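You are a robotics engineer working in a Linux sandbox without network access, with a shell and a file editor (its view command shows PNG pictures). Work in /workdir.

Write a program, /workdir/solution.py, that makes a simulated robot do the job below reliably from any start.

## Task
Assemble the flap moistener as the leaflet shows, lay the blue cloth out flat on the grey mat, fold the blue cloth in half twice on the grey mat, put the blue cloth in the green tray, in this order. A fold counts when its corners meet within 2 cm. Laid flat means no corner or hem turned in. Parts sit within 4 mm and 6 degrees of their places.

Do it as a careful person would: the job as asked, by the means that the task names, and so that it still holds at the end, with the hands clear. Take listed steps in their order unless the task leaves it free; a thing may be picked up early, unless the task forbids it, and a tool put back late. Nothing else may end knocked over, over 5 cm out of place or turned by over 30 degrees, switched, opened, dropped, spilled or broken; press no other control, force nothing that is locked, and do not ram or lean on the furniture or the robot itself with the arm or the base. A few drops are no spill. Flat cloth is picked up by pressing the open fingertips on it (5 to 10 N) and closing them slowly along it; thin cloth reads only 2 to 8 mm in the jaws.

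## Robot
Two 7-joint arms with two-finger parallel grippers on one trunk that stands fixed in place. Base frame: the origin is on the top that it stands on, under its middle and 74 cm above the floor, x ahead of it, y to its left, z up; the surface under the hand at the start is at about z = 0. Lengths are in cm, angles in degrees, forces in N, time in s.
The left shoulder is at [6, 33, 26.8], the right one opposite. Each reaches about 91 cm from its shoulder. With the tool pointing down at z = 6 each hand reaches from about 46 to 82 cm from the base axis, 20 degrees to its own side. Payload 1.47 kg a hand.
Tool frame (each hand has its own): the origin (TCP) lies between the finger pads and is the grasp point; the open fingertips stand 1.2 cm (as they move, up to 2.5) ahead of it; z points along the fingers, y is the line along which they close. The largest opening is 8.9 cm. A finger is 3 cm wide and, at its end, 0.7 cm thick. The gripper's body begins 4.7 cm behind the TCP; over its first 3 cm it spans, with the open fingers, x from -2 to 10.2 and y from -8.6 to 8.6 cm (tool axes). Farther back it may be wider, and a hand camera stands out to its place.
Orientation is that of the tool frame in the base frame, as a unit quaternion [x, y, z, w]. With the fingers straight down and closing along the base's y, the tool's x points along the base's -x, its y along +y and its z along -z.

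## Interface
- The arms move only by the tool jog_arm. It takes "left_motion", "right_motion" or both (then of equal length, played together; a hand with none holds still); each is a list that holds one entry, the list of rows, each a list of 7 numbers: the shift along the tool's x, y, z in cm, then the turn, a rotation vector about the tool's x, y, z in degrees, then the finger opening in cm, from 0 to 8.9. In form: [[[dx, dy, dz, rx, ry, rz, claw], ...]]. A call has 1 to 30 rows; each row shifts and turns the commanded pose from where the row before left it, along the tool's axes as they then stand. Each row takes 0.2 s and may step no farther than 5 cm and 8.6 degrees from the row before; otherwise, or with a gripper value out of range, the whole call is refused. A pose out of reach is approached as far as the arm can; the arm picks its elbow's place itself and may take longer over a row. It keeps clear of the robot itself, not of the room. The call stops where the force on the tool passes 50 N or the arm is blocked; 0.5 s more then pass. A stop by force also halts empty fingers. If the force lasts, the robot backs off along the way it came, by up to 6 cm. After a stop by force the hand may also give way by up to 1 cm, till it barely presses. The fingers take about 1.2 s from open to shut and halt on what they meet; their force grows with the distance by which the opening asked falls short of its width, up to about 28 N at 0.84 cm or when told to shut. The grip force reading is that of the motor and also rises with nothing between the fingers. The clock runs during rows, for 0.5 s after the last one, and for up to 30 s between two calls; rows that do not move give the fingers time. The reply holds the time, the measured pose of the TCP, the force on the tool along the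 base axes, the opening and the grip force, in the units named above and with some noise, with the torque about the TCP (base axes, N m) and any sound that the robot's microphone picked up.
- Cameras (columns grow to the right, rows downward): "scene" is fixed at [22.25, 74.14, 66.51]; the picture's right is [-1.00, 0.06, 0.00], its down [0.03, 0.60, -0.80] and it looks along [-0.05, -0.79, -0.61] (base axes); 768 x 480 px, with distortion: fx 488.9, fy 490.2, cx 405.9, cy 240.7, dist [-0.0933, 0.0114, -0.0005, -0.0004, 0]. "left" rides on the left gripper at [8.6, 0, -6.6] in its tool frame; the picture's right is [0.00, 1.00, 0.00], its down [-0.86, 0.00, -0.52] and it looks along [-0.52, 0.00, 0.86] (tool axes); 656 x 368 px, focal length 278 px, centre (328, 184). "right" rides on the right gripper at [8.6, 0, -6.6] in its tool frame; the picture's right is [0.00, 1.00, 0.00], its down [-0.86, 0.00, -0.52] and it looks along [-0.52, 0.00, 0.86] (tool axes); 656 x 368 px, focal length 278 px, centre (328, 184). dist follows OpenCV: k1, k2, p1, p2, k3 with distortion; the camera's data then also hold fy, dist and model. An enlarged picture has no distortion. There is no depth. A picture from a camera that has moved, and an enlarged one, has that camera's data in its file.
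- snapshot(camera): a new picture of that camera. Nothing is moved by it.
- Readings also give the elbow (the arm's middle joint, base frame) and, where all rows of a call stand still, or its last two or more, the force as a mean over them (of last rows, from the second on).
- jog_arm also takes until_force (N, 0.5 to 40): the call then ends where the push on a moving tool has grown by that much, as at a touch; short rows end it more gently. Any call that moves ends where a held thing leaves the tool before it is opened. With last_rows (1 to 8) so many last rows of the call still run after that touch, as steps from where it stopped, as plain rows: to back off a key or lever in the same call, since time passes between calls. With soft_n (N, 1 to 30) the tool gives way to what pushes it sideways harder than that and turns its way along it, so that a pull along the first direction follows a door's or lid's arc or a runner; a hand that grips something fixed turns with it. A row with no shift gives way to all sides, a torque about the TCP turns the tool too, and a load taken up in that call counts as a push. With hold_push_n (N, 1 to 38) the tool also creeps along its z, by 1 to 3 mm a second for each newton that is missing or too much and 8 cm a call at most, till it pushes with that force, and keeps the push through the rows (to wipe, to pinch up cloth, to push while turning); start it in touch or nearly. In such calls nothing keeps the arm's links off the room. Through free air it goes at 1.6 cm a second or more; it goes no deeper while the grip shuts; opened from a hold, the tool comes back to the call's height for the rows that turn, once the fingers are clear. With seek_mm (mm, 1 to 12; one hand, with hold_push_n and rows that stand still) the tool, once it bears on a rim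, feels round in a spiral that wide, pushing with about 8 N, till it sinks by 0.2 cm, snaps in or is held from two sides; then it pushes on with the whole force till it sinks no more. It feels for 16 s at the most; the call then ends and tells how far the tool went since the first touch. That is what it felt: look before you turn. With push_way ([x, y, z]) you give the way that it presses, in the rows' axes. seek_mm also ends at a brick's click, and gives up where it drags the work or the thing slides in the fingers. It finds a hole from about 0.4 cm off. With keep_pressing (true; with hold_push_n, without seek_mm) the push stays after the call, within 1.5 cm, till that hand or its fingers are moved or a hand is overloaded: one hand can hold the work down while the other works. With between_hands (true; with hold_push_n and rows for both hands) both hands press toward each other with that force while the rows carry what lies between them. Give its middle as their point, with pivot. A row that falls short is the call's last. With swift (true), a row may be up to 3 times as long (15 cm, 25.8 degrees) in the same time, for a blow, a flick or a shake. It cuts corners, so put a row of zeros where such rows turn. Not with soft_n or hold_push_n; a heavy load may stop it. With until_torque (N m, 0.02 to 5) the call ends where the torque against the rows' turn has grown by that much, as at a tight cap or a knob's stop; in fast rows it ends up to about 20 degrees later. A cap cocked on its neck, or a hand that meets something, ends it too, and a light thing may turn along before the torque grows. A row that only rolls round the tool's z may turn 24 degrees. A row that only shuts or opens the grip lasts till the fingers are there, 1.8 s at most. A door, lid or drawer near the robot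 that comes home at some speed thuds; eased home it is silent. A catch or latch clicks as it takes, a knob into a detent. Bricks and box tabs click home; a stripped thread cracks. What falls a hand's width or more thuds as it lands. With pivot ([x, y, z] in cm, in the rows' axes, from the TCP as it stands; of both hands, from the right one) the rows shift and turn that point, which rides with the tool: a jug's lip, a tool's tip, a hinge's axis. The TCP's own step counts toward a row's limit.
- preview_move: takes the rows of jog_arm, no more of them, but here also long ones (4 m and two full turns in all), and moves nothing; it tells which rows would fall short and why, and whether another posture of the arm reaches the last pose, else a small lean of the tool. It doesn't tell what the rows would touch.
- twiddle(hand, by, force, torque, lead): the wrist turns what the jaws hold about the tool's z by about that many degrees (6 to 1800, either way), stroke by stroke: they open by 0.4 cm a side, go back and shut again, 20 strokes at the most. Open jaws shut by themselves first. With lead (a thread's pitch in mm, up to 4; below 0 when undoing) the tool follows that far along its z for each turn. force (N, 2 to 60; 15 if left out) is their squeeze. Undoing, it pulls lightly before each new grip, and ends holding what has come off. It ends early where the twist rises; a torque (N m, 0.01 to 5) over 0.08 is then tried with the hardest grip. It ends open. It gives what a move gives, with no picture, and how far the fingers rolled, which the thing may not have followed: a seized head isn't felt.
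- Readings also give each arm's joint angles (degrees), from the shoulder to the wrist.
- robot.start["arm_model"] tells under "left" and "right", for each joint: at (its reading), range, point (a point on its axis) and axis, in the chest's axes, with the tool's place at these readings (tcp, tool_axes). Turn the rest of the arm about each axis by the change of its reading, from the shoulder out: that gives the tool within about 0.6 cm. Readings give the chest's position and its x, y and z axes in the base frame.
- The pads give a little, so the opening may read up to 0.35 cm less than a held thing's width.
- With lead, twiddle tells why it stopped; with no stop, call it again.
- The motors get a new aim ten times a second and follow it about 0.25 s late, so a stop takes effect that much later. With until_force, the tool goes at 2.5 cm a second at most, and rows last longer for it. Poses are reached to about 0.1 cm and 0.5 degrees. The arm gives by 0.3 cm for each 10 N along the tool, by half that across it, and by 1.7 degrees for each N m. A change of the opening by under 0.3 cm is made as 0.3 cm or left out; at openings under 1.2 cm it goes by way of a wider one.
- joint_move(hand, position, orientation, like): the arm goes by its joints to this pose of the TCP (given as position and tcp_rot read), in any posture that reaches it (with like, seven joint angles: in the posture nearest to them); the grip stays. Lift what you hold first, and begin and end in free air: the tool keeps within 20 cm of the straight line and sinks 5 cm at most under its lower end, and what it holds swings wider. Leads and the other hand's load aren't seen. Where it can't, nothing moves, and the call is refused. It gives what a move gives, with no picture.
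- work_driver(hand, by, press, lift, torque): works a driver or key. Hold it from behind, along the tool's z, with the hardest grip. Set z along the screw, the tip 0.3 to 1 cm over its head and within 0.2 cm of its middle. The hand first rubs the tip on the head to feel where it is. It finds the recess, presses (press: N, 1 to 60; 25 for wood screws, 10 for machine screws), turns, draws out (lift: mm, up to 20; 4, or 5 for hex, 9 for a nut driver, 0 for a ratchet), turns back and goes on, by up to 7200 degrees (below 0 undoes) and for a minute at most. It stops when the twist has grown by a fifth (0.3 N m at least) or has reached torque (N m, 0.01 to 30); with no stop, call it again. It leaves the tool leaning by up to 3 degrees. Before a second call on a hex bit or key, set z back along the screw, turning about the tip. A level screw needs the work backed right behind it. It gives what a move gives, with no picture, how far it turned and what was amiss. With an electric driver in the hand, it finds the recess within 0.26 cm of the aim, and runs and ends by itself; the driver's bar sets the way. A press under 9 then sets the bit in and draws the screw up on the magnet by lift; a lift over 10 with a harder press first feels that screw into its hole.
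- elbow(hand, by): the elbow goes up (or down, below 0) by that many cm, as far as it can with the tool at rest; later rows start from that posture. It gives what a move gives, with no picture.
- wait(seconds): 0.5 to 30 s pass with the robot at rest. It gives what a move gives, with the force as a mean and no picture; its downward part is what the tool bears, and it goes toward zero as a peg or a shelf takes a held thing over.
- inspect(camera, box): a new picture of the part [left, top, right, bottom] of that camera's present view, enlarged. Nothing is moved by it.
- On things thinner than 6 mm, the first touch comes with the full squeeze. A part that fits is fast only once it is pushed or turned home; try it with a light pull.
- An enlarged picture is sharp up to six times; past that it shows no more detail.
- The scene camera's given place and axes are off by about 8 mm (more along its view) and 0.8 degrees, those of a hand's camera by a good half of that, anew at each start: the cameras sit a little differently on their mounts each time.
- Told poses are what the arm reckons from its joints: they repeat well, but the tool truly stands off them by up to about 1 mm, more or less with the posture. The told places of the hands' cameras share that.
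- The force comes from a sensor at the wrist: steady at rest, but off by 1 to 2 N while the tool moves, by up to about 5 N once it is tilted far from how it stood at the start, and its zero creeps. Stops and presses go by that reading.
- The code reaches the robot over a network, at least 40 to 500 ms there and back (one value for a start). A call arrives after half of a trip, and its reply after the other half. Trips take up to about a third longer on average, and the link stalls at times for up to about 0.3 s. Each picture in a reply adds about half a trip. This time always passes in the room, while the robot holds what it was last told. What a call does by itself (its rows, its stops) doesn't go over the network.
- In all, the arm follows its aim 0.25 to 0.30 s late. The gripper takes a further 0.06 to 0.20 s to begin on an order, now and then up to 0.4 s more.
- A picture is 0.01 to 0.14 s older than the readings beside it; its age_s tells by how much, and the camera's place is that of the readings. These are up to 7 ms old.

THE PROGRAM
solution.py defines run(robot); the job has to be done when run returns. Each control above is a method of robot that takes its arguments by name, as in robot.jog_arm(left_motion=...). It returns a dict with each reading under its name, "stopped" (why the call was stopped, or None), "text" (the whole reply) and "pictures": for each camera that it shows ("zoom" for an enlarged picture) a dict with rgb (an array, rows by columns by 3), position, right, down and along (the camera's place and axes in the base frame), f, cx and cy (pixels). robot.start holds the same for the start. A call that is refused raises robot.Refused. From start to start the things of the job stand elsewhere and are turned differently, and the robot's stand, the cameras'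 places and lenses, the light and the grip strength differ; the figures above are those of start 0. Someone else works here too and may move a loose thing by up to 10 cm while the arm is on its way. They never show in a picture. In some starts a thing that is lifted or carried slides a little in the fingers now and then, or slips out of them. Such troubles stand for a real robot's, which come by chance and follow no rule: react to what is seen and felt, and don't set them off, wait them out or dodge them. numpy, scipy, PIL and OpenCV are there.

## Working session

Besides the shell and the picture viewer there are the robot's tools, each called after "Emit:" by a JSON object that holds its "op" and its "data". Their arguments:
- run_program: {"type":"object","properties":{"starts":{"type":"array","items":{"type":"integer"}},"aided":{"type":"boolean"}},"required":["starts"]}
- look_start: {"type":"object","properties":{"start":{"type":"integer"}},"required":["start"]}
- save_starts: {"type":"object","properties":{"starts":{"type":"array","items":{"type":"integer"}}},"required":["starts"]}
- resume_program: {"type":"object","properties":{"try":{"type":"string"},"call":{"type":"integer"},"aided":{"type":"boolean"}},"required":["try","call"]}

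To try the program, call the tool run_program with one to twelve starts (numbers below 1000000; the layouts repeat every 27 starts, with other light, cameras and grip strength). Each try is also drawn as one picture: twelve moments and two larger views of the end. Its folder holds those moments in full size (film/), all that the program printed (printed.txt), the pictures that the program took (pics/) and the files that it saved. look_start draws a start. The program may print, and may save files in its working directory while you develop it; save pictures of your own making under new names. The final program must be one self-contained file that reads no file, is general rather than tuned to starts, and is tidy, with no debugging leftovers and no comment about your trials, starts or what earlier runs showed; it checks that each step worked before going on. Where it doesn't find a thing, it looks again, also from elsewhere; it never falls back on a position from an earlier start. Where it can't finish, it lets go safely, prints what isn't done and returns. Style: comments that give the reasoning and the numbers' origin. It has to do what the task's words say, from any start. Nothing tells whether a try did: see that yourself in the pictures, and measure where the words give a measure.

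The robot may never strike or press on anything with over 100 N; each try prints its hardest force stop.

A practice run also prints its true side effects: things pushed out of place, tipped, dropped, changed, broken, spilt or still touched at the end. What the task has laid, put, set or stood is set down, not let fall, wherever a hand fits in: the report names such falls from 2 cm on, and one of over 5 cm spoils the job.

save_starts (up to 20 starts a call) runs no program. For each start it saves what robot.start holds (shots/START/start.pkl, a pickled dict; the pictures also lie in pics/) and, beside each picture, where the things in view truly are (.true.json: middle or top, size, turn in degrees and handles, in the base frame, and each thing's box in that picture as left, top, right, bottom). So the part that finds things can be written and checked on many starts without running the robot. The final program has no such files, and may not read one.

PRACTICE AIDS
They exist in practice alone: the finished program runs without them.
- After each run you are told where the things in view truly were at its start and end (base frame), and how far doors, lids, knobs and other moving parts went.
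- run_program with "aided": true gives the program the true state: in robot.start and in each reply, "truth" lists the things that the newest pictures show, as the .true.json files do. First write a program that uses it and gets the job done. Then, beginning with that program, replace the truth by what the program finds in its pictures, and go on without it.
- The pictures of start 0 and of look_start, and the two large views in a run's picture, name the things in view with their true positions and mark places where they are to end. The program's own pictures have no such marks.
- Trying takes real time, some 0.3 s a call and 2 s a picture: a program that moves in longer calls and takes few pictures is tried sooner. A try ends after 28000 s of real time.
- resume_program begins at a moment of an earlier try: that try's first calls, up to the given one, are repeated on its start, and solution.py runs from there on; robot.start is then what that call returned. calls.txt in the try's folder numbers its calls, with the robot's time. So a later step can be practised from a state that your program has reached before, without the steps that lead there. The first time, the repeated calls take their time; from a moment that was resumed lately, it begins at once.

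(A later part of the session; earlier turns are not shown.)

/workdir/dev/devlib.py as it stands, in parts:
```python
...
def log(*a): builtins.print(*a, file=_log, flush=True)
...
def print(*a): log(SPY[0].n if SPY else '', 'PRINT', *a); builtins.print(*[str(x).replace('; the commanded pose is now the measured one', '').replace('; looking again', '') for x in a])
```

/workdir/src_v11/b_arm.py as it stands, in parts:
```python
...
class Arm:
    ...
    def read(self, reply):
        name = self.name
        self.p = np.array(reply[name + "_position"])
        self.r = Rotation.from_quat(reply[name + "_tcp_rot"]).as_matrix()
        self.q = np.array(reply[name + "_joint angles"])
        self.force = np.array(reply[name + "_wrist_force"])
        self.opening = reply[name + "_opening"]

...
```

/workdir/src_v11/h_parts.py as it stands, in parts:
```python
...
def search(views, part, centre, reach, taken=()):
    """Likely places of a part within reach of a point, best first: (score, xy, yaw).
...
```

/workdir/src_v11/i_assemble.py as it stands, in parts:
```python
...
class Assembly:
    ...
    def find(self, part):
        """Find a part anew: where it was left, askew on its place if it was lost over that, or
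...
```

```bash
cd /workdir/dev; cat > h2.py <<'EOF'
import re,sys,glob,pickle,numpy as np,ast
np.set_printoptions(precision=1,suppress=True,sign=' ')
cr=lambda a,b:a[0]*b[1]-a[1]*b[0]
def KK(t): return np.array(ast.literal_eval(t[t.find('[['):t.find(']]')+2]))
def hands(l): return [np.array(ast.literal_eval(x)) for x in re.findall(r' p(\[.*?\])',l)]
for d in sorted(sum((glob.glob('/workdir/runs/%s_start*'%r) for r in sys.argv[1:]),[])):
    try: L=open(d+'/log.txt').read().split('\n'); S={int(l.split()[0]):l for l in open(d+'/spy.txt') if l.split()[0].isdigit()}
    except FileNotFoundError: continue
    for i,l in enumerate(L):
        if re.match(r'\d+ halve',l):
            K0=KK(next(x for x in L[i::-1] if 'look truth' in x)); p=next(x for x in L[i::-1] if ' pinch ' in x); n=int(p.split()[0]); 
            t=next((x for x in L[i:] if 'look truth' in x),None)
            if t is None: continue
            K1=KK(t); a=np.radians(float(l.split()[-1])); T=np.array([np.cos(a),np.sin(a)])
            rel=next(x for x in L[i::-1] if ' release ' in x); R=[np.array(x.split(),float) for x in re.findall(r'\[(.*?)\]',rel)]
            H={}
            for k in range(n,n-9,-1):
                for h,x in re.findall(r' ([LR])\d+ p(\[.*?\])',S[k]): H.setdefault(h,np.array(ast.literal_eval(x)))
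            d0=H['L'][:2]-H['R'][:2]; d1=R[0][:2]-R[1][:2]; m0=K0[:,:2].mean(0); m1=(R[0]+R[1])[:2]/2; u=d1/np.linalg.norm(d1)
            sw=np.degrees(np.arctan2(cr(d0,d1),d0@d1)); rows=[re.findall(r'L(\d+)',S[k]) for k in range(n+1,int(rel.split()[0])+1)]
            s=[]
            for k in range(4):
                front=np.sign(cr(d0,K0[k,:2]-m0))==np.sign(cr(d1,T)); o=(K1[k,:2]-m1)
                s.append('%d%s z%.1f>(%4.1f %4.1f z%.1f)'%(k,'b' if front else 'T',K0[k,2],-o@T-12.2,abs(o@u)-14.2,K1[k,2]))
            print(d.split('start')[1].rjust(2),n,'sw%4d'%sw,sum(int(r[0]) for r in rows if r),'span %.1f'%np.linalg.norm(d1),*s)
EOF
python3 h2.py 096; python3 h2.py 074 | head -24
```

```text
12 275 sw  -2 38 span 24.1 0T z0.1>(-0.4 -0.5 z0.5) 1b z0.5>(-5.5 -3.9 z0.1) 2b z0.3>( 0.2  0.2 z0.1) 3T z0.1>(-0.2 -0.5 z0.3)
12 463 sw   1 38 span 24.1 0b z0.1>(-0.4 -0.2 z0.4) 1b z0.9>( 0.2  0.3 z0.1) 2T z0.7>( 0.3  0.9 z0.6) 3T z0.8>( 1.3 -1.3 z0.9)
12 677 sw   1 38 span 24.2 0b z0.1>( 0.7 -0.9 z0.8) 1b z0.7>(-0.2  0.7 z0.8) 2T z1.5>(-0.2 -0.3 z2.4) 3T z0.1>( 0.7 -0.6 z1.0)
13 240 sw   0 38 span 24.3 0T z0.1>( 1.2 -0.8 z0.3) 1T z0.6>( 0.4  0.4 z0.8) 2b z0.8>( 0.2  0.3 z0.3) 3b z1.8>( 1.0 -1.0 z0.1)
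13 416 sw  -2 42 span 24.0 0T z0.1>( 0.4 -0.2 z0.1) 1T z0.7>( 0.5 -0.5 z1.0) 2b z0.1>(-0.1  0.6 z0.4) 3b z1.3>( 0.2 -0.6 z0.1)
13 643 sw   0 43 span 24.2 0b z0.5>( 0.9 -0.3 z0.1) 1b z0.9>(-0.2 -0.4 z0.8) 2T z0.6>( 0.2  0.2 z1.4) 3T z0.1>( 1.2 -1.1 z0.5)
18 526 sw   0 39 span 24.1 0T z1.0>( 0.3 -0.2 z0.8) 1T z1.1>( 0.8 -0.4 z1.3) 2b z0.2>( 0.5  0.2 z0.7) 3b z1.6>( 0.1 -0.6 z0.1)
 2 314 sw   0 40 span 24.2 0T z1.4>(-0.2  0.0 z2.1) 1T z0.7>( 1.6 -1.3 z0.9) 2b z0.9>( 1.1 -0.4 z0.1) 3b z0.9>( 0.1 -0.4 z0.1)
 2 638 sw   0 40 span 24.2 0b z0.1>( 0.2  0.1 z0.5) 1b z0.9>( 1.0 -0.8 z0.1) 2T z0.1>( 0.8 -0.2 z0.5) 3T z0.1>( 0.4 -0.3 z0.4)
20 705 sw -41 46 span 24.1 0b z0.1>(-0.6  0.1 z0.3) 1T z0.6>( 0.1 -1.0 z0.6) 2T z1.2>( 1.2 -0.8 z1.9) 3b z1.9>( 1.6 -0.5 z0.1)
22 297 sw  -2 39 span 24.1 0T z0.1>( 0.7 -0.6 z0.1) 1b z0.8>(-1.5 -1.7 z0.1) 2b z0.3>( 0.9  0.1 z0.1) 3T z0.2>( 0.6  0.2 z0.4)
22 480 sw  -1 39 span 23.8 0b z0.9>(-0.5  0.4 z0.1) 1T z0.7>( 0.5 -1.3 z0.7) 2T z0.3>(-0.7  0.7 z0.1) 3b z1.2>(-1.0 -1.7 z0.1)
22 687 sw   0 39 span 24.3 0b z0.1>( 0.4  0.3 z0.1) 1T z0.7>( 0.6 -0.6 z0.9) 2T z1.0>( 0.0  0.2 z0.9) 3b z0.3>(-2.0 -3.2 z0.1)
25 620 sw   0 39 span 24.4 0T z0.1>( 0.3 -0.2 z0.1) 1b z1.6>(-1.4 -1.6 z0.1) 2b z0.1>(-0.2 -0.3 z0.8) 3T z0.1>( 0.5 -0.7 z0.7)
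26 233 sw   0 38 span 24.4 0T z0.1>( 0.0  0.1 z0.1) 1b z2.2>(-1.3 -1.3 z0.1) 2b z1.2>( 1.2 -0.8 z0.1) 3T z2.0>( 0.3 -2.0 z2.6)
26 424 sw   0 38 span 24.1 0b z0.1>( 0.9 -0.3 z0.1) 1b z0.1>(-1.1 -1.5 z0.7) 2T z1.3>( 0.4 -0.2 z1.7) 3T z0.1>( 1.2 -1.2 z0.1)
26 584 sw   0 38 span 24.1 0b z0.6>(-0.0  0.4 z0.1) 1T z0.1>( 0.5 -0.4 z0.1) 2T z1.2>( 1.4 -0.7 z1.2) 3b z0.1>( 1.1 -1.0 z0.6)
 4 263 sw  88 42 span 24.3 0b z1.3>( 0.4  0.4 z0.1) 1b z0.3>( 0.8 -0.0 z0.1) 2T z1.1>( 0.5  0.1 z1.3) 3T z1.1>( 0.4 -0.7 z1.7)
 6 223 sw   0 38 span 24.1 0T z0.1>( 0.7 -0.1 z0.1) 1T z1.0>( 0.2  0.4 z1.0) 2b z0.1>( 0.0  0.2 z0.1) 3b z0.1>(-0.5 -0.3 z0.5)
 6 511 sw   0 40 span 24.2 0T z0.1>( 2.2 -1.0 z0.1) 1T z1.4>( 0.0  0.2 z1.4) 2b z0.1>(-0.9 -0.4 z0.1) 3b z1.8>(-3.4 -1.4 z0.1)
 6 607 sw   0 39 span 24.6 0b z0.1>(-0.9  0.5 z0.5) 1b z0.3>(-0.4 -1.4 z1.1) 2T z0.1>( 0.3 -0.2 z0.9) 3T z1.8>(-2.4 -1.6 z2.1)
 8 430 sw   0 39 span 24.2 0b z1.1>(-0.9 -0.1 z0.1) 1T z0.6>( 1.6 -1.1 z1.2) 2T z0.1>( 0.0  0.5 z0.1) 3b z1.5>(-0.2 -0.9 z0.1)
12 332 sw   0 38 span 23.9 0b z0.1>( 0.2 -0.1 z0.2) 1T z1.8>( 0.0 -1.7 z1.9) 2T z1.2>( 0.1 -0.7 z1.0) 3b z0.6>(-5.2 -2.1 z0.7)
12 489 sw  -1 38 span 24.2 0T z0.3>( 0.7  0.3 z0.8) 1T z1.4>( 0.4 -1.8 z1.4) 2b z1.2>( 0.3 -0.1 z0.1) 3b z0.5>( 0.3 -0.6 z0.2)
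17 197 sw   0 40 span 24.0 0b z0.4>(-0.3  0.0 z0.1) 1T z0.9>(-0.2 -0.4 z1.0) 2T z0.1>( 1.0 -0.1 z0.2) 3b z0.1>( 0.4 -0.1 z0.1)
17 405 sw   0 40 span 24.2 0T z1.2>(-0.2 -0.2 z1.8) 1b z0.8>(-0.3 -0.3 z0.1) 2b z0.9>( 0.0  0.5 z0.1) 3T z0.1>( 0.5 -1.1 z0.1)
22 300 sw   0 40 span 24.2 0T z0.1>( 0.6  0.6 z0.5) 1T z0.1>( 0.6 -0.8 z0.1) 2b z0.7>( 0.0 -0.5 z0.1) 3b z0.9>( 0.4  0.4 z0.1)
24 232 sw   1 42 span 24.1 0T z0.1>( 0.3 -0.5 z1.0) 1b z0.7>( 0.0 -0.3 z0.2) 2b z0.1>( 0.0 -0.1 z0.1) 3T z0.1>( 0.3 -0.0 z0.1)
25 619 sw  -1 38 span 24.2 0T z0.1>(-0.1  0.5 z0.2) 1b z0.1>(-0.5  0.5 z0.2) 2b z2.1>( 0.2 -0.3 z0.1) 3T z1.8>( 0.1 -1.8 z2.1)
25 947 sw   0 38 span 24.2 0T z0.7>( 0.1 -0.1 z0.8) 1b z0.7>(-2.6 -2.9 z0.1) 2b z0.1>(-0.0  0.4 z0.6) 3T z0.1>( 0.6 -0.8 z0.3)
26 237 sw -43 41 span 24.0 0T z0.1>( 1.8 -0.6 z0.8) 1T z0.1>( 0.0  0.1 z0.1) 2b z0.7>(-0.4 -0.1 z0.1) 3b z0.8>( 1.4 -0.5 z0.1)
26 403 sw  47 40 span 24.0 0T z0.1>( 0.1 -0.6 z0.7) 1T z0.9>( 1.7 -1.1 z1.0) 2b z0.2>( 1.7 -0.1 z0.1) 3b z0.1>(-0.1 -0.3 z0.5)
26 532 sw -45 41 span 23.7 0b z0.2>(-0.8  0.5 z0.7) 1T z2.1>(-1.1 -2.1 z3.0) 2T z1.1>( 1.0 -0.1 z1.0) 3b z0.1>( 0.1 -1.0 z0.9)
26 591 sw -46 41 span 24.2 0b z0.1>(-0.1  0.6 z0.4) 1T z2.0>(-0.7 -0.9 z2.3) 2T z0.2>( 1.3 -0.0 z0.5) 3b z0.1>( 1.1 -0.9 z0.5)
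 6 469 sw   0 40 span 24.0 0b z0.8>(-1.7  0.2 z0.1) 1T z0.5>( 0.3 -1.0 z0.4) 2T z0.4>( 0.4  0.4 z0.6) 3b z0.8>(-0.2 -0.2 z0.1)Traceback (most recent call last):
  File "/workdir/dev/h2.py", line 14, in <module>
    K1=KK(t); a=np.radians(float(l.split()[-1])); T=np.array([np.cos(a),np.sin(a)])
                           ~~~~~^^^^^^^^^^^^^^^
ValueError: could not convert string to float: '(33s)'
```

```bash
cd /workdir/dev; python3 - <<'EOF'
s=open('h2.py').read()
s=s.replace("float(l.split()[-1])","float(re.search(r'\\] (-?\\d+)',l)[1])")
s=s.replace("            s=[]\n","""            s=[]
            j=max(k for k in range(i) if re.match(r'\\d+ spread .*True',L[k])); r2=next(x for x in L[j::-1] if ' release ' in x); R2=[np.array(x.split(),float) for x in re.findall(r'\\[(.*?)\\]',r2)]
            K2=KK(next(x for x in L[j:] if 'look truth' in x)); held=[int(np.linalg.norm(K2[:,:2]-r[:2],axis=1).argmin()) for r in R2]; st=[0]*4
            for k in range(j,i):
                m=re.match(r'\\d+ cure \\[(.*?)\\].*True',L[k])
                if m: Kx=KK(next(x for x in L[k::-1] if 'look truth' in x)); st[np.linalg.norm(Kx[:,:2]-np.array(m[1].split(),float),axis=1).argmin()]+=1
            lean=[]
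            for k in (n,int(rel.split()[0])):
                pass
""")
s=s.replace("                s.append('%d%s z","                if k%2 and front: s.append(('HELD ' if k in held else 'free ')+'strokes %d '%st[k]+'%d%s z")
s=s.replace("'span %.1f'%np.linalg.norm(d1),*s)","*s, 'FAIL' if any(float(re.search(r'>\\( ?(-?[\\d.]+)',x)[1])<-0.95 for x in s) else '')")
open('h3.py','w').write(s)
EOF
python3 h3.py 096 074 071 | sort -k6,6 -k5,5
```

```text
 0 217 sw   1 38 HELD strokes 1 3b z0.5>(-0.1 -0.2 z0.1) 
 6 223 sw   0 38 HELD strokes 1 3b z0.1>(-0.5 -0.3 z0.5) 
12 332 sw   0 38 HELD strokes 1 3b z0.6>(-5.2 -2.1 z0.7) FAIL
25 947 sw   0 38 HELD strokes 1 1b z0.7>(-2.6 -2.9 z0.1) FAIL
26 424 sw   0 38 HELD strokes 2 1b z0.1>(-1.1 -1.5 z0.7) FAIL
26 584 sw   0 38 HELD strokes 1 3b z0.1>( 1.1 -1.0 z0.6) 
 3 297 sw   0 39 HELD strokes 0 1b z1.1>( 0.7 -3.3 z0.1) 
 3 778 sw   0 39 HELD strokes 0 1b z0.6>( 0.0 -0.5 z1.0) 
 6 607 sw   0 39 HELD strokes 1 1b z0.3>(-0.4 -1.4 z1.1) 
 8 430 sw   0 39 HELD strokes 0 3b z1.5>(-0.2 -0.9 z0.1) 
 8 536 sw  -1 39 HELD strokes 0 1b z0.4>(-3.0 -2.9 z0.1) FAIL
18 526 sw   0 39 HELD strokes 1 3b z1.6>( 0.1 -0.6 z0.1) 
22 297 sw  -2 39 HELD strokes 2 1b z0.8>(-1.5 -1.7 z0.1) FAIL
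22 480 sw  -1 39 HELD strokes 0 3b z1.2>(-1.0 -1.7 z0.1) FAIL
22 687 sw   0 39 HELD strokes 2 3b z0.3>(-2.0 -3.2 z0.1) FAIL
 2 314 sw   0 40 HELD strokes 2 3b z0.9>( 0.1 -0.4 z0.1) 
 6 511 sw   0 40 HELD strokes 3 3b z1.8>(-3.4 -1.4 z0.1) FAIL
17 405 sw   0 40 HELD strokes 1 1b z0.8>(-0.3 -0.3 z0.1) 
20 691 sw   0 40 HELD strokes 1 3b z0.9>( 0.0 -0.5 z0.1) 
22 300 sw   0 40 HELD strokes 1 3b z0.9>( 0.4  0.4 z0.1) 
26 403 sw  47 40 HELD strokes 0 3b z0.1>(-0.1 -0.3 z0.5) 
26 532 sw -45 41 HELD strokes 2 3b z0.1>( 0.1 -1.0 z0.9) 
13 681 sw   0 42 HELD strokes 1 3b z0.9>(-1.2 -1.3 z0.1) FAIL
19 393 sw   0 42 HELD strokes 0 1b z0.4>(-0.0 -0.3 z0.1) 
20 705 sw -41 46 HELD strokes 2 3b z1.9>( 1.6 -0.5 z0.1) 
12 275 sw  -2 38 free strokes 1 1b z0.5>(-5.5 -3.9 z0.1) FAIL
12 463 sw   1 38 free strokes 0 1b z0.9>( 0.2  0.3 z0.1) 
12 489 sw  -1 38 free strokes 1 3b z0.5>( 0.3 -0.6 z0.2) 
12 677 sw   1 38 free strokes 0 1b z0.7>(-0.2  0.7 z0.8) 
13 240 sw   0 38 free strokes 1 3b z1.8>( 1.0 -1.0 z0.1) 
13 265 sw   0 38 free strokes 2 1b z0.1>( 0.2  0.0 z0.5) 
25 619 sw  -1 38 free strokes 1 1b z0.1>(-0.5  0.5 z0.2) 
26 233 sw   0 38 free strokes 0 1b z2.2>(-1.3 -1.3 z0.1) FAIL
 3 418 sw  -1 39 free strokes 0 1b z0.1>( 0.6 -0.3 z0.3) 
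 3 589 sw   0 39 free strokes 2 3b z0.1>( 0.1 -0.6 z0.9) 
25 620 sw   0 39 free strokes 1 1b z1.6>(-1.4 -1.6 z0.1) FAIL
 2 638 sw   0 40 free strokes 1 1b z0.9>( 1.0 -0.8 z0.1) 
 6 469 sw   0 40 free strokes 1 3b z0.8>(-0.2 -0.2 z0.1) 
17 197 sw   0 40 free strokes 0 3b z0.1>( 0.4 -0.1 z0.1) 
20 424 sw   0 40 free strokes 1 1b z1.0>( 0.0 -0.4 z0.4) 
26 237 sw -43 41 free strokes 1 3b z0.8>( 1.4 -0.5 z0.1) 
26 591 sw -46 41 free strokes 0 3b z0.1>( 1.1 -0.9 z0.5) 
 4 263 sw  88 42 free strokes 0 1b z0.3>( 0.8 -0.0 z0.1) 
13 416 sw  -2 42 free strokes 1 3b z1.3>( 0.2 -0.6 z0.1) 
15 249 sw   0 42 free strokes 1 1b z0.1>(-0.3  0.2 z0.6) 
21 452 sw   0 42 free strokes 8 3b z2.0>(-0.9 -1.7 z0.1) 
24 232 sw   1 42 free strokes 1 1b z0.7>( 0.0 -0.3 z0.2) 
13 643 sw   0 43 free strokes 1 1b z0.9>(-0.2 -0.4 z0.8) 
20 616 sw   1 43 free strokes 1 1b z1.1>( 1.1 -0.7 z0.1) 
 9 263 sw  92 47 free strokes 1 1b z1.1>(-0.1 -0.4 z0.1) 
```

```bash
cd /workdir/dev; sed -i "s/('HELD ' if k in held else 'free ')+/('HELD ' if k in held else 'free ')+('L ' if o@u>0 else 'R ')+'bed %s %d '%(re.search(r'bed (\\\\[.*?\\\\])',l)[1].replace(' ',''),np.degrees(a))+'from %s '%m0.round().astype(int)+/" h3.py; python3 h3.py 096 074 071 | awk '$1==3||$1==8||$1==12||$1==18||$1==22||$1==25||$1==6||/FAIL/' | sort -k7,7; sed -n 296,298p ../runs/096_start22/spy.txt | cut -c1-200; grep -n "^29[6-9] \|^30[0-2] " ../runs/096_start22/spy.txt | cut -c1-200
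```

```text
 3 297 sw   0 39 HELD L bed [19.-12.] 44 from [ 21 -13] strokes 0 1b z1.1>( 0.7 -3.3 z0.1) 
 3 418 sw  -1 39 free L bed [19.-12.] 44 from [ 21 -13] strokes 0 1b z0.1>( 0.6 -0.3 z0.3) 
 6 469 sw   0 40 free L bed [26.5.] 135 from [ 24  11] strokes 1 3b z0.8>(-0.2 -0.2 z0.1) 
 6 511 sw   0 40 HELD L bed [26.5.] 135 from [ 24  10] strokes 3 3b z1.8>(-3.4 -1.4 z0.1) FAIL
 6 607 sw   0 39 HELD L bed [26.5.] -44 from [ 24  11] strokes 1 1b z0.3>(-0.4 -1.4 z1.1) 
12 275 sw  -2 38 free L bed [24.-8.] 45 from [ 22 -13] strokes 1 1b z0.5>(-5.5 -3.9 z0.1) FAIL
12 332 sw   0 38 HELD L bed [24.-8.] 45 from [ 21 -13] strokes 1 3b z0.6>(-5.2 -2.1 z0.7) FAIL
13 681 sw   0 42 HELD L bed [36.21.] 179 from [ 31  25] strokes 1 3b z0.9>(-1.2 -1.3 z0.1) FAIL
18 526 sw   0 39 HELD L bed [19.-12.] 45 from [ 21 -13] strokes 1 3b z1.6>( 0.1 -0.6 z0.1) 
22 297 sw  -2 39 HELD L bed [19.-12.] 45 from [ 21 -13] strokes 2 1b z0.8>(-1.5 -1.7 z0.1) FAIL
22 687 sw   0 39 HELD L bed [19.-12.] 45 from [ 21 -13] strokes 2 3b z0.3>(-2.0 -3.2 z0.1) FAIL
25 947 sw   0 38 HELD L bed [23.-8.] 44 from [ 21 -13] strokes 1 1b z0.7>(-2.6 -2.9 z0.1) FAIL
26 233 sw   0 38 free L bed [32.13.] 0 from [ 30  19] strokes 0 1b z2.2>(-1.3 -1.3 z0.1) FAIL
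26 424 sw   0 38 HELD L bed [32.13.] 0 from [ 30  19] strokes 2 1b z0.1>(-1.1 -1.5 z0.7) FAIL
 3 589 sw   0 39 free R bed [19.-12.] 44 from [ 21 -13] strokes 2 3b z0.1>( 0.1 -0.6 z0.9) 
 3 778 sw   0 39 HELD R bed [19.-12.] 44 from [ 21 -13] strokes 0 1b z0.6>( 0.0 -0.5 z1.0) 
 6 223 sw   0 38 HELD R bed [26.5.] -44 from [ 23  11] strokes 1 3b z0.1>(-0.5 -0.3 z0.5) 
 8 430 sw   0 39 HELD R bed [19.-12.] 44 from [ 21 -13] strokes 0 3b z1.5>(-0.2 -0.9 z0.1) 
 8 536 sw  -1 39 HELD R bed [19.-12.] 44 from [ 21 -13] strokes 0 1b z0.4>(-3.0 -2.9 z0.1) FAIL
12 463 sw   1 38 free R bed [24.-8.] 45 from [ 22 -13] strokes 0 1b z0.9>( 0.2  0.3 z0.1) 
12 489 sw  -1 38 free R bed [24.-8.] 45 from [ 21 -14] strokes 1 3b z0.5>( 0.3 -0.6 z0.2) 
12 677 sw   1 38 free R bed [24.-8.] 45 from [ 21 -14] strokes 0 1b z0.7>(-0.2  0.7 z0.8) 
22 300 sw   0 40 HELD R bed [21.-10.] 45 from [ 21 -13] strokes 1 3b z0.9>( 0.4  0.4 z0.1) 
22 480 sw  -1 39 HELD R bed [19.-12.] 45 from [ 21 -13] strokes 0 3b z1.2>(-1.0 -1.7 z0.1) FAIL
25 619 sw  -1 38 free R bed [23.-8.] 44 from [ 22 -14] strokes 1 1b z0.1>(-0.5  0.5 z0.2) 
25 620 sw   0 39 free R bed [19.-12.] 44 from [ 21 -13] strokes 1 1b z1.6>(-1.4 -1.6 z0.1) FAIL
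296 888 715.5 jog_arm {'hold_push_n': 9} L14 p[12.16, -4.65, 2.84] f[0.0, 0.1, 10.2] o0.28 q[82, 16, -6, 131, 16, 49, 20] stops so far: 1
297 899 721.8 jog_arm {'hold_push_n': 9} R14 p[29.93, -21.14, 2.66] f[0.2, -1.1, 8.6] o0.23 q[11, -11, 17, 170, 8, 20, 63] stops so far: 1
298 910 725.8 jog_arm {} L15 p[6.44, -9.38, 27.9] f[0.0, 0.4, -0.7] o0.23 q[86, -10, 2, 119, 0, 71, 44] R15 p[23.03, -25.88, 28.08] f[0.2, -0.3, 0.0] o0.23 q[12, -62, 5, 152, 5, 90, 59] stops so far: 
296:296 888 715.5 jog_arm {'hold_push_n': 9} L14 p[12.16, -4.65, 2.84] f[0.0, 0.1, 10.2] o0.28 q[82, 16, -6, 131, 16, 49, 20] stops so far: 1
297:297 899 721.8 jog_arm {'hold_push_n': 9} R14 p[29.93, -21.14, 2.66] f[0.2, -1.1, 8.6] o0.23 q[11, -11, 17, 170, 8, 20, 63] stops so far: 1
298:298 910 725.8 jog_arm {} L15 p[6.44, -9.38, 27.9] f[0.0, 0.4, -0.7] o0.23 q[86, -10, 2, 119, 0, 71, 44] R15 p[23.03, -25.88, 28.08] f[0.2, -0.3, 0.0] o0.23 q[12, -62, 5, 152, 5, 90, 59] stops so f
299:299 929 731.7 jog_arm {} L24 p[15.07, 1.27, 3.09] f[-1.0, -0.2, 2.7] o0.23 q[81, 0, -7, 157, 0, 23, 28] R24 p[31.88, -16.02, 3.11] f[0.1, -0.3, 0.3] o0.23 q[13, -4, 21, 161, 5, 22, 74] stops so fa
300:300 934 733.6 jog_arm {} L1 p[15.05, 1.29, 2.95] f[0.0, 0.2, 0.0] o3.04 q[81, 0, -7, 157, 0, 23, 28] R1 p[31.86, -16.05, 3.11] f[0.1, 0.0, 0.1] o2.97 q[13, -4, 20, 161, 5, 22, 74] stops so far: 1
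301:301 936 735.3 jog_arm {} L3 p[11.33, -2.75, 9.57] f[-0.2, 0.2, 0.2] o3.84 q[84, -4, -9, 146, 18, 44, 16] R3 p[27.7, -20.24, 9.22] f[-0.3, -0.5, 0.1] o3.75 q[18, -32, 14, 170, 12, 42, 66] stops so 
302:302 938 739.2 jog_arm {} R10 p[34.87, -40.96, 35.48] f[0.0, -0.5, 0.0] o3.75 q[8, -35, -15, 126, -9, 88, 10] stops so far: 1
```

```bash
cd /workdir; ls src dev; wc -l src/*.py
```

```text
dev:
build.sh
capdef.py
capfit.py
caps.py
carries.py
chk.py
chk2.py
chk3.py
chk4.py
chk5.py
chk6.py
chk7.py
cl.py
cl.sh
clothlog.py
cols.py
corner.py
crop.py
cures.py
devlib.py
draw.py
ears.py
ed.py
exp1.py
exp10.py
exp11.py
exp12.py
exp13.py
exp14.py
exp15.py
exp16.py
exp17.py
exp18.py
exp19.py
exp2.py
exp20.py
exp21.py
exp22.py
exp23.py
exp24.py
exp25.py
exp26.py
exp27.py
exp28.py
exp29.py
exp29all.py
exp3.py
exp30.py
exp31.py
exp32.py
exp33.py
exp34.py
exp35.py
exp36.py
exp4.py
exp5.py
exp5lib.py
exp6.py
exp7.py
exp7lib.py
exp8.py
exp9.py
expcommon.py
firsts.py
fl.py
folds.py
full.py
gaps.py
geo.py
go.sh
go2.sh
guards.py
h1.py
h2.py
h3.py
hangs.py
heaps.py
lanes.py
last.sh
lay2.py
layouts.py
lb.py
lib0.py
mkstate.py
mont.py
outs.py
plan_view.py
q2.py
quarters.py
raw.py
rect.py
res.sh
res2.sh
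seq.py
sheet.py
show.py
state.py
t_all.py
t_feas.py
t_fit.py
t_hems.py
t_home.py
t_ik.py
t_map.py
t_parts.py
t_plan.py
t_prof.py
t_rad.py
t_rad2.py
t_room.py
t_room2.py
t_speed.py
t_why.py
t_x.py
t_y.py
tail.py
tops.py
truth.py
v.py
walls.py
which.py
which_start.py

src:
a_head.py
b_arm.py
c_robot.py
d_camera.py
e_room.py
f_cloth_see.py
g_pair.py
h_parts.py
i_assemble.py
j_cloth.py
k_fold.py
m_run.py
   139 src/a_head.py
   223 src/b_arm.py
   397 src/c_robot.py
   143 src/d_camera.py
   205 src/e_room.py
   169 src/f_cloth_see.py
   158 src/g_pair.py
   352 src/h_parts.py
   488 src/i_assemble.py
   587 src/j_cloth.py
   368 src/k_fold.py
    43 src/m_run.py
  3272 total
```

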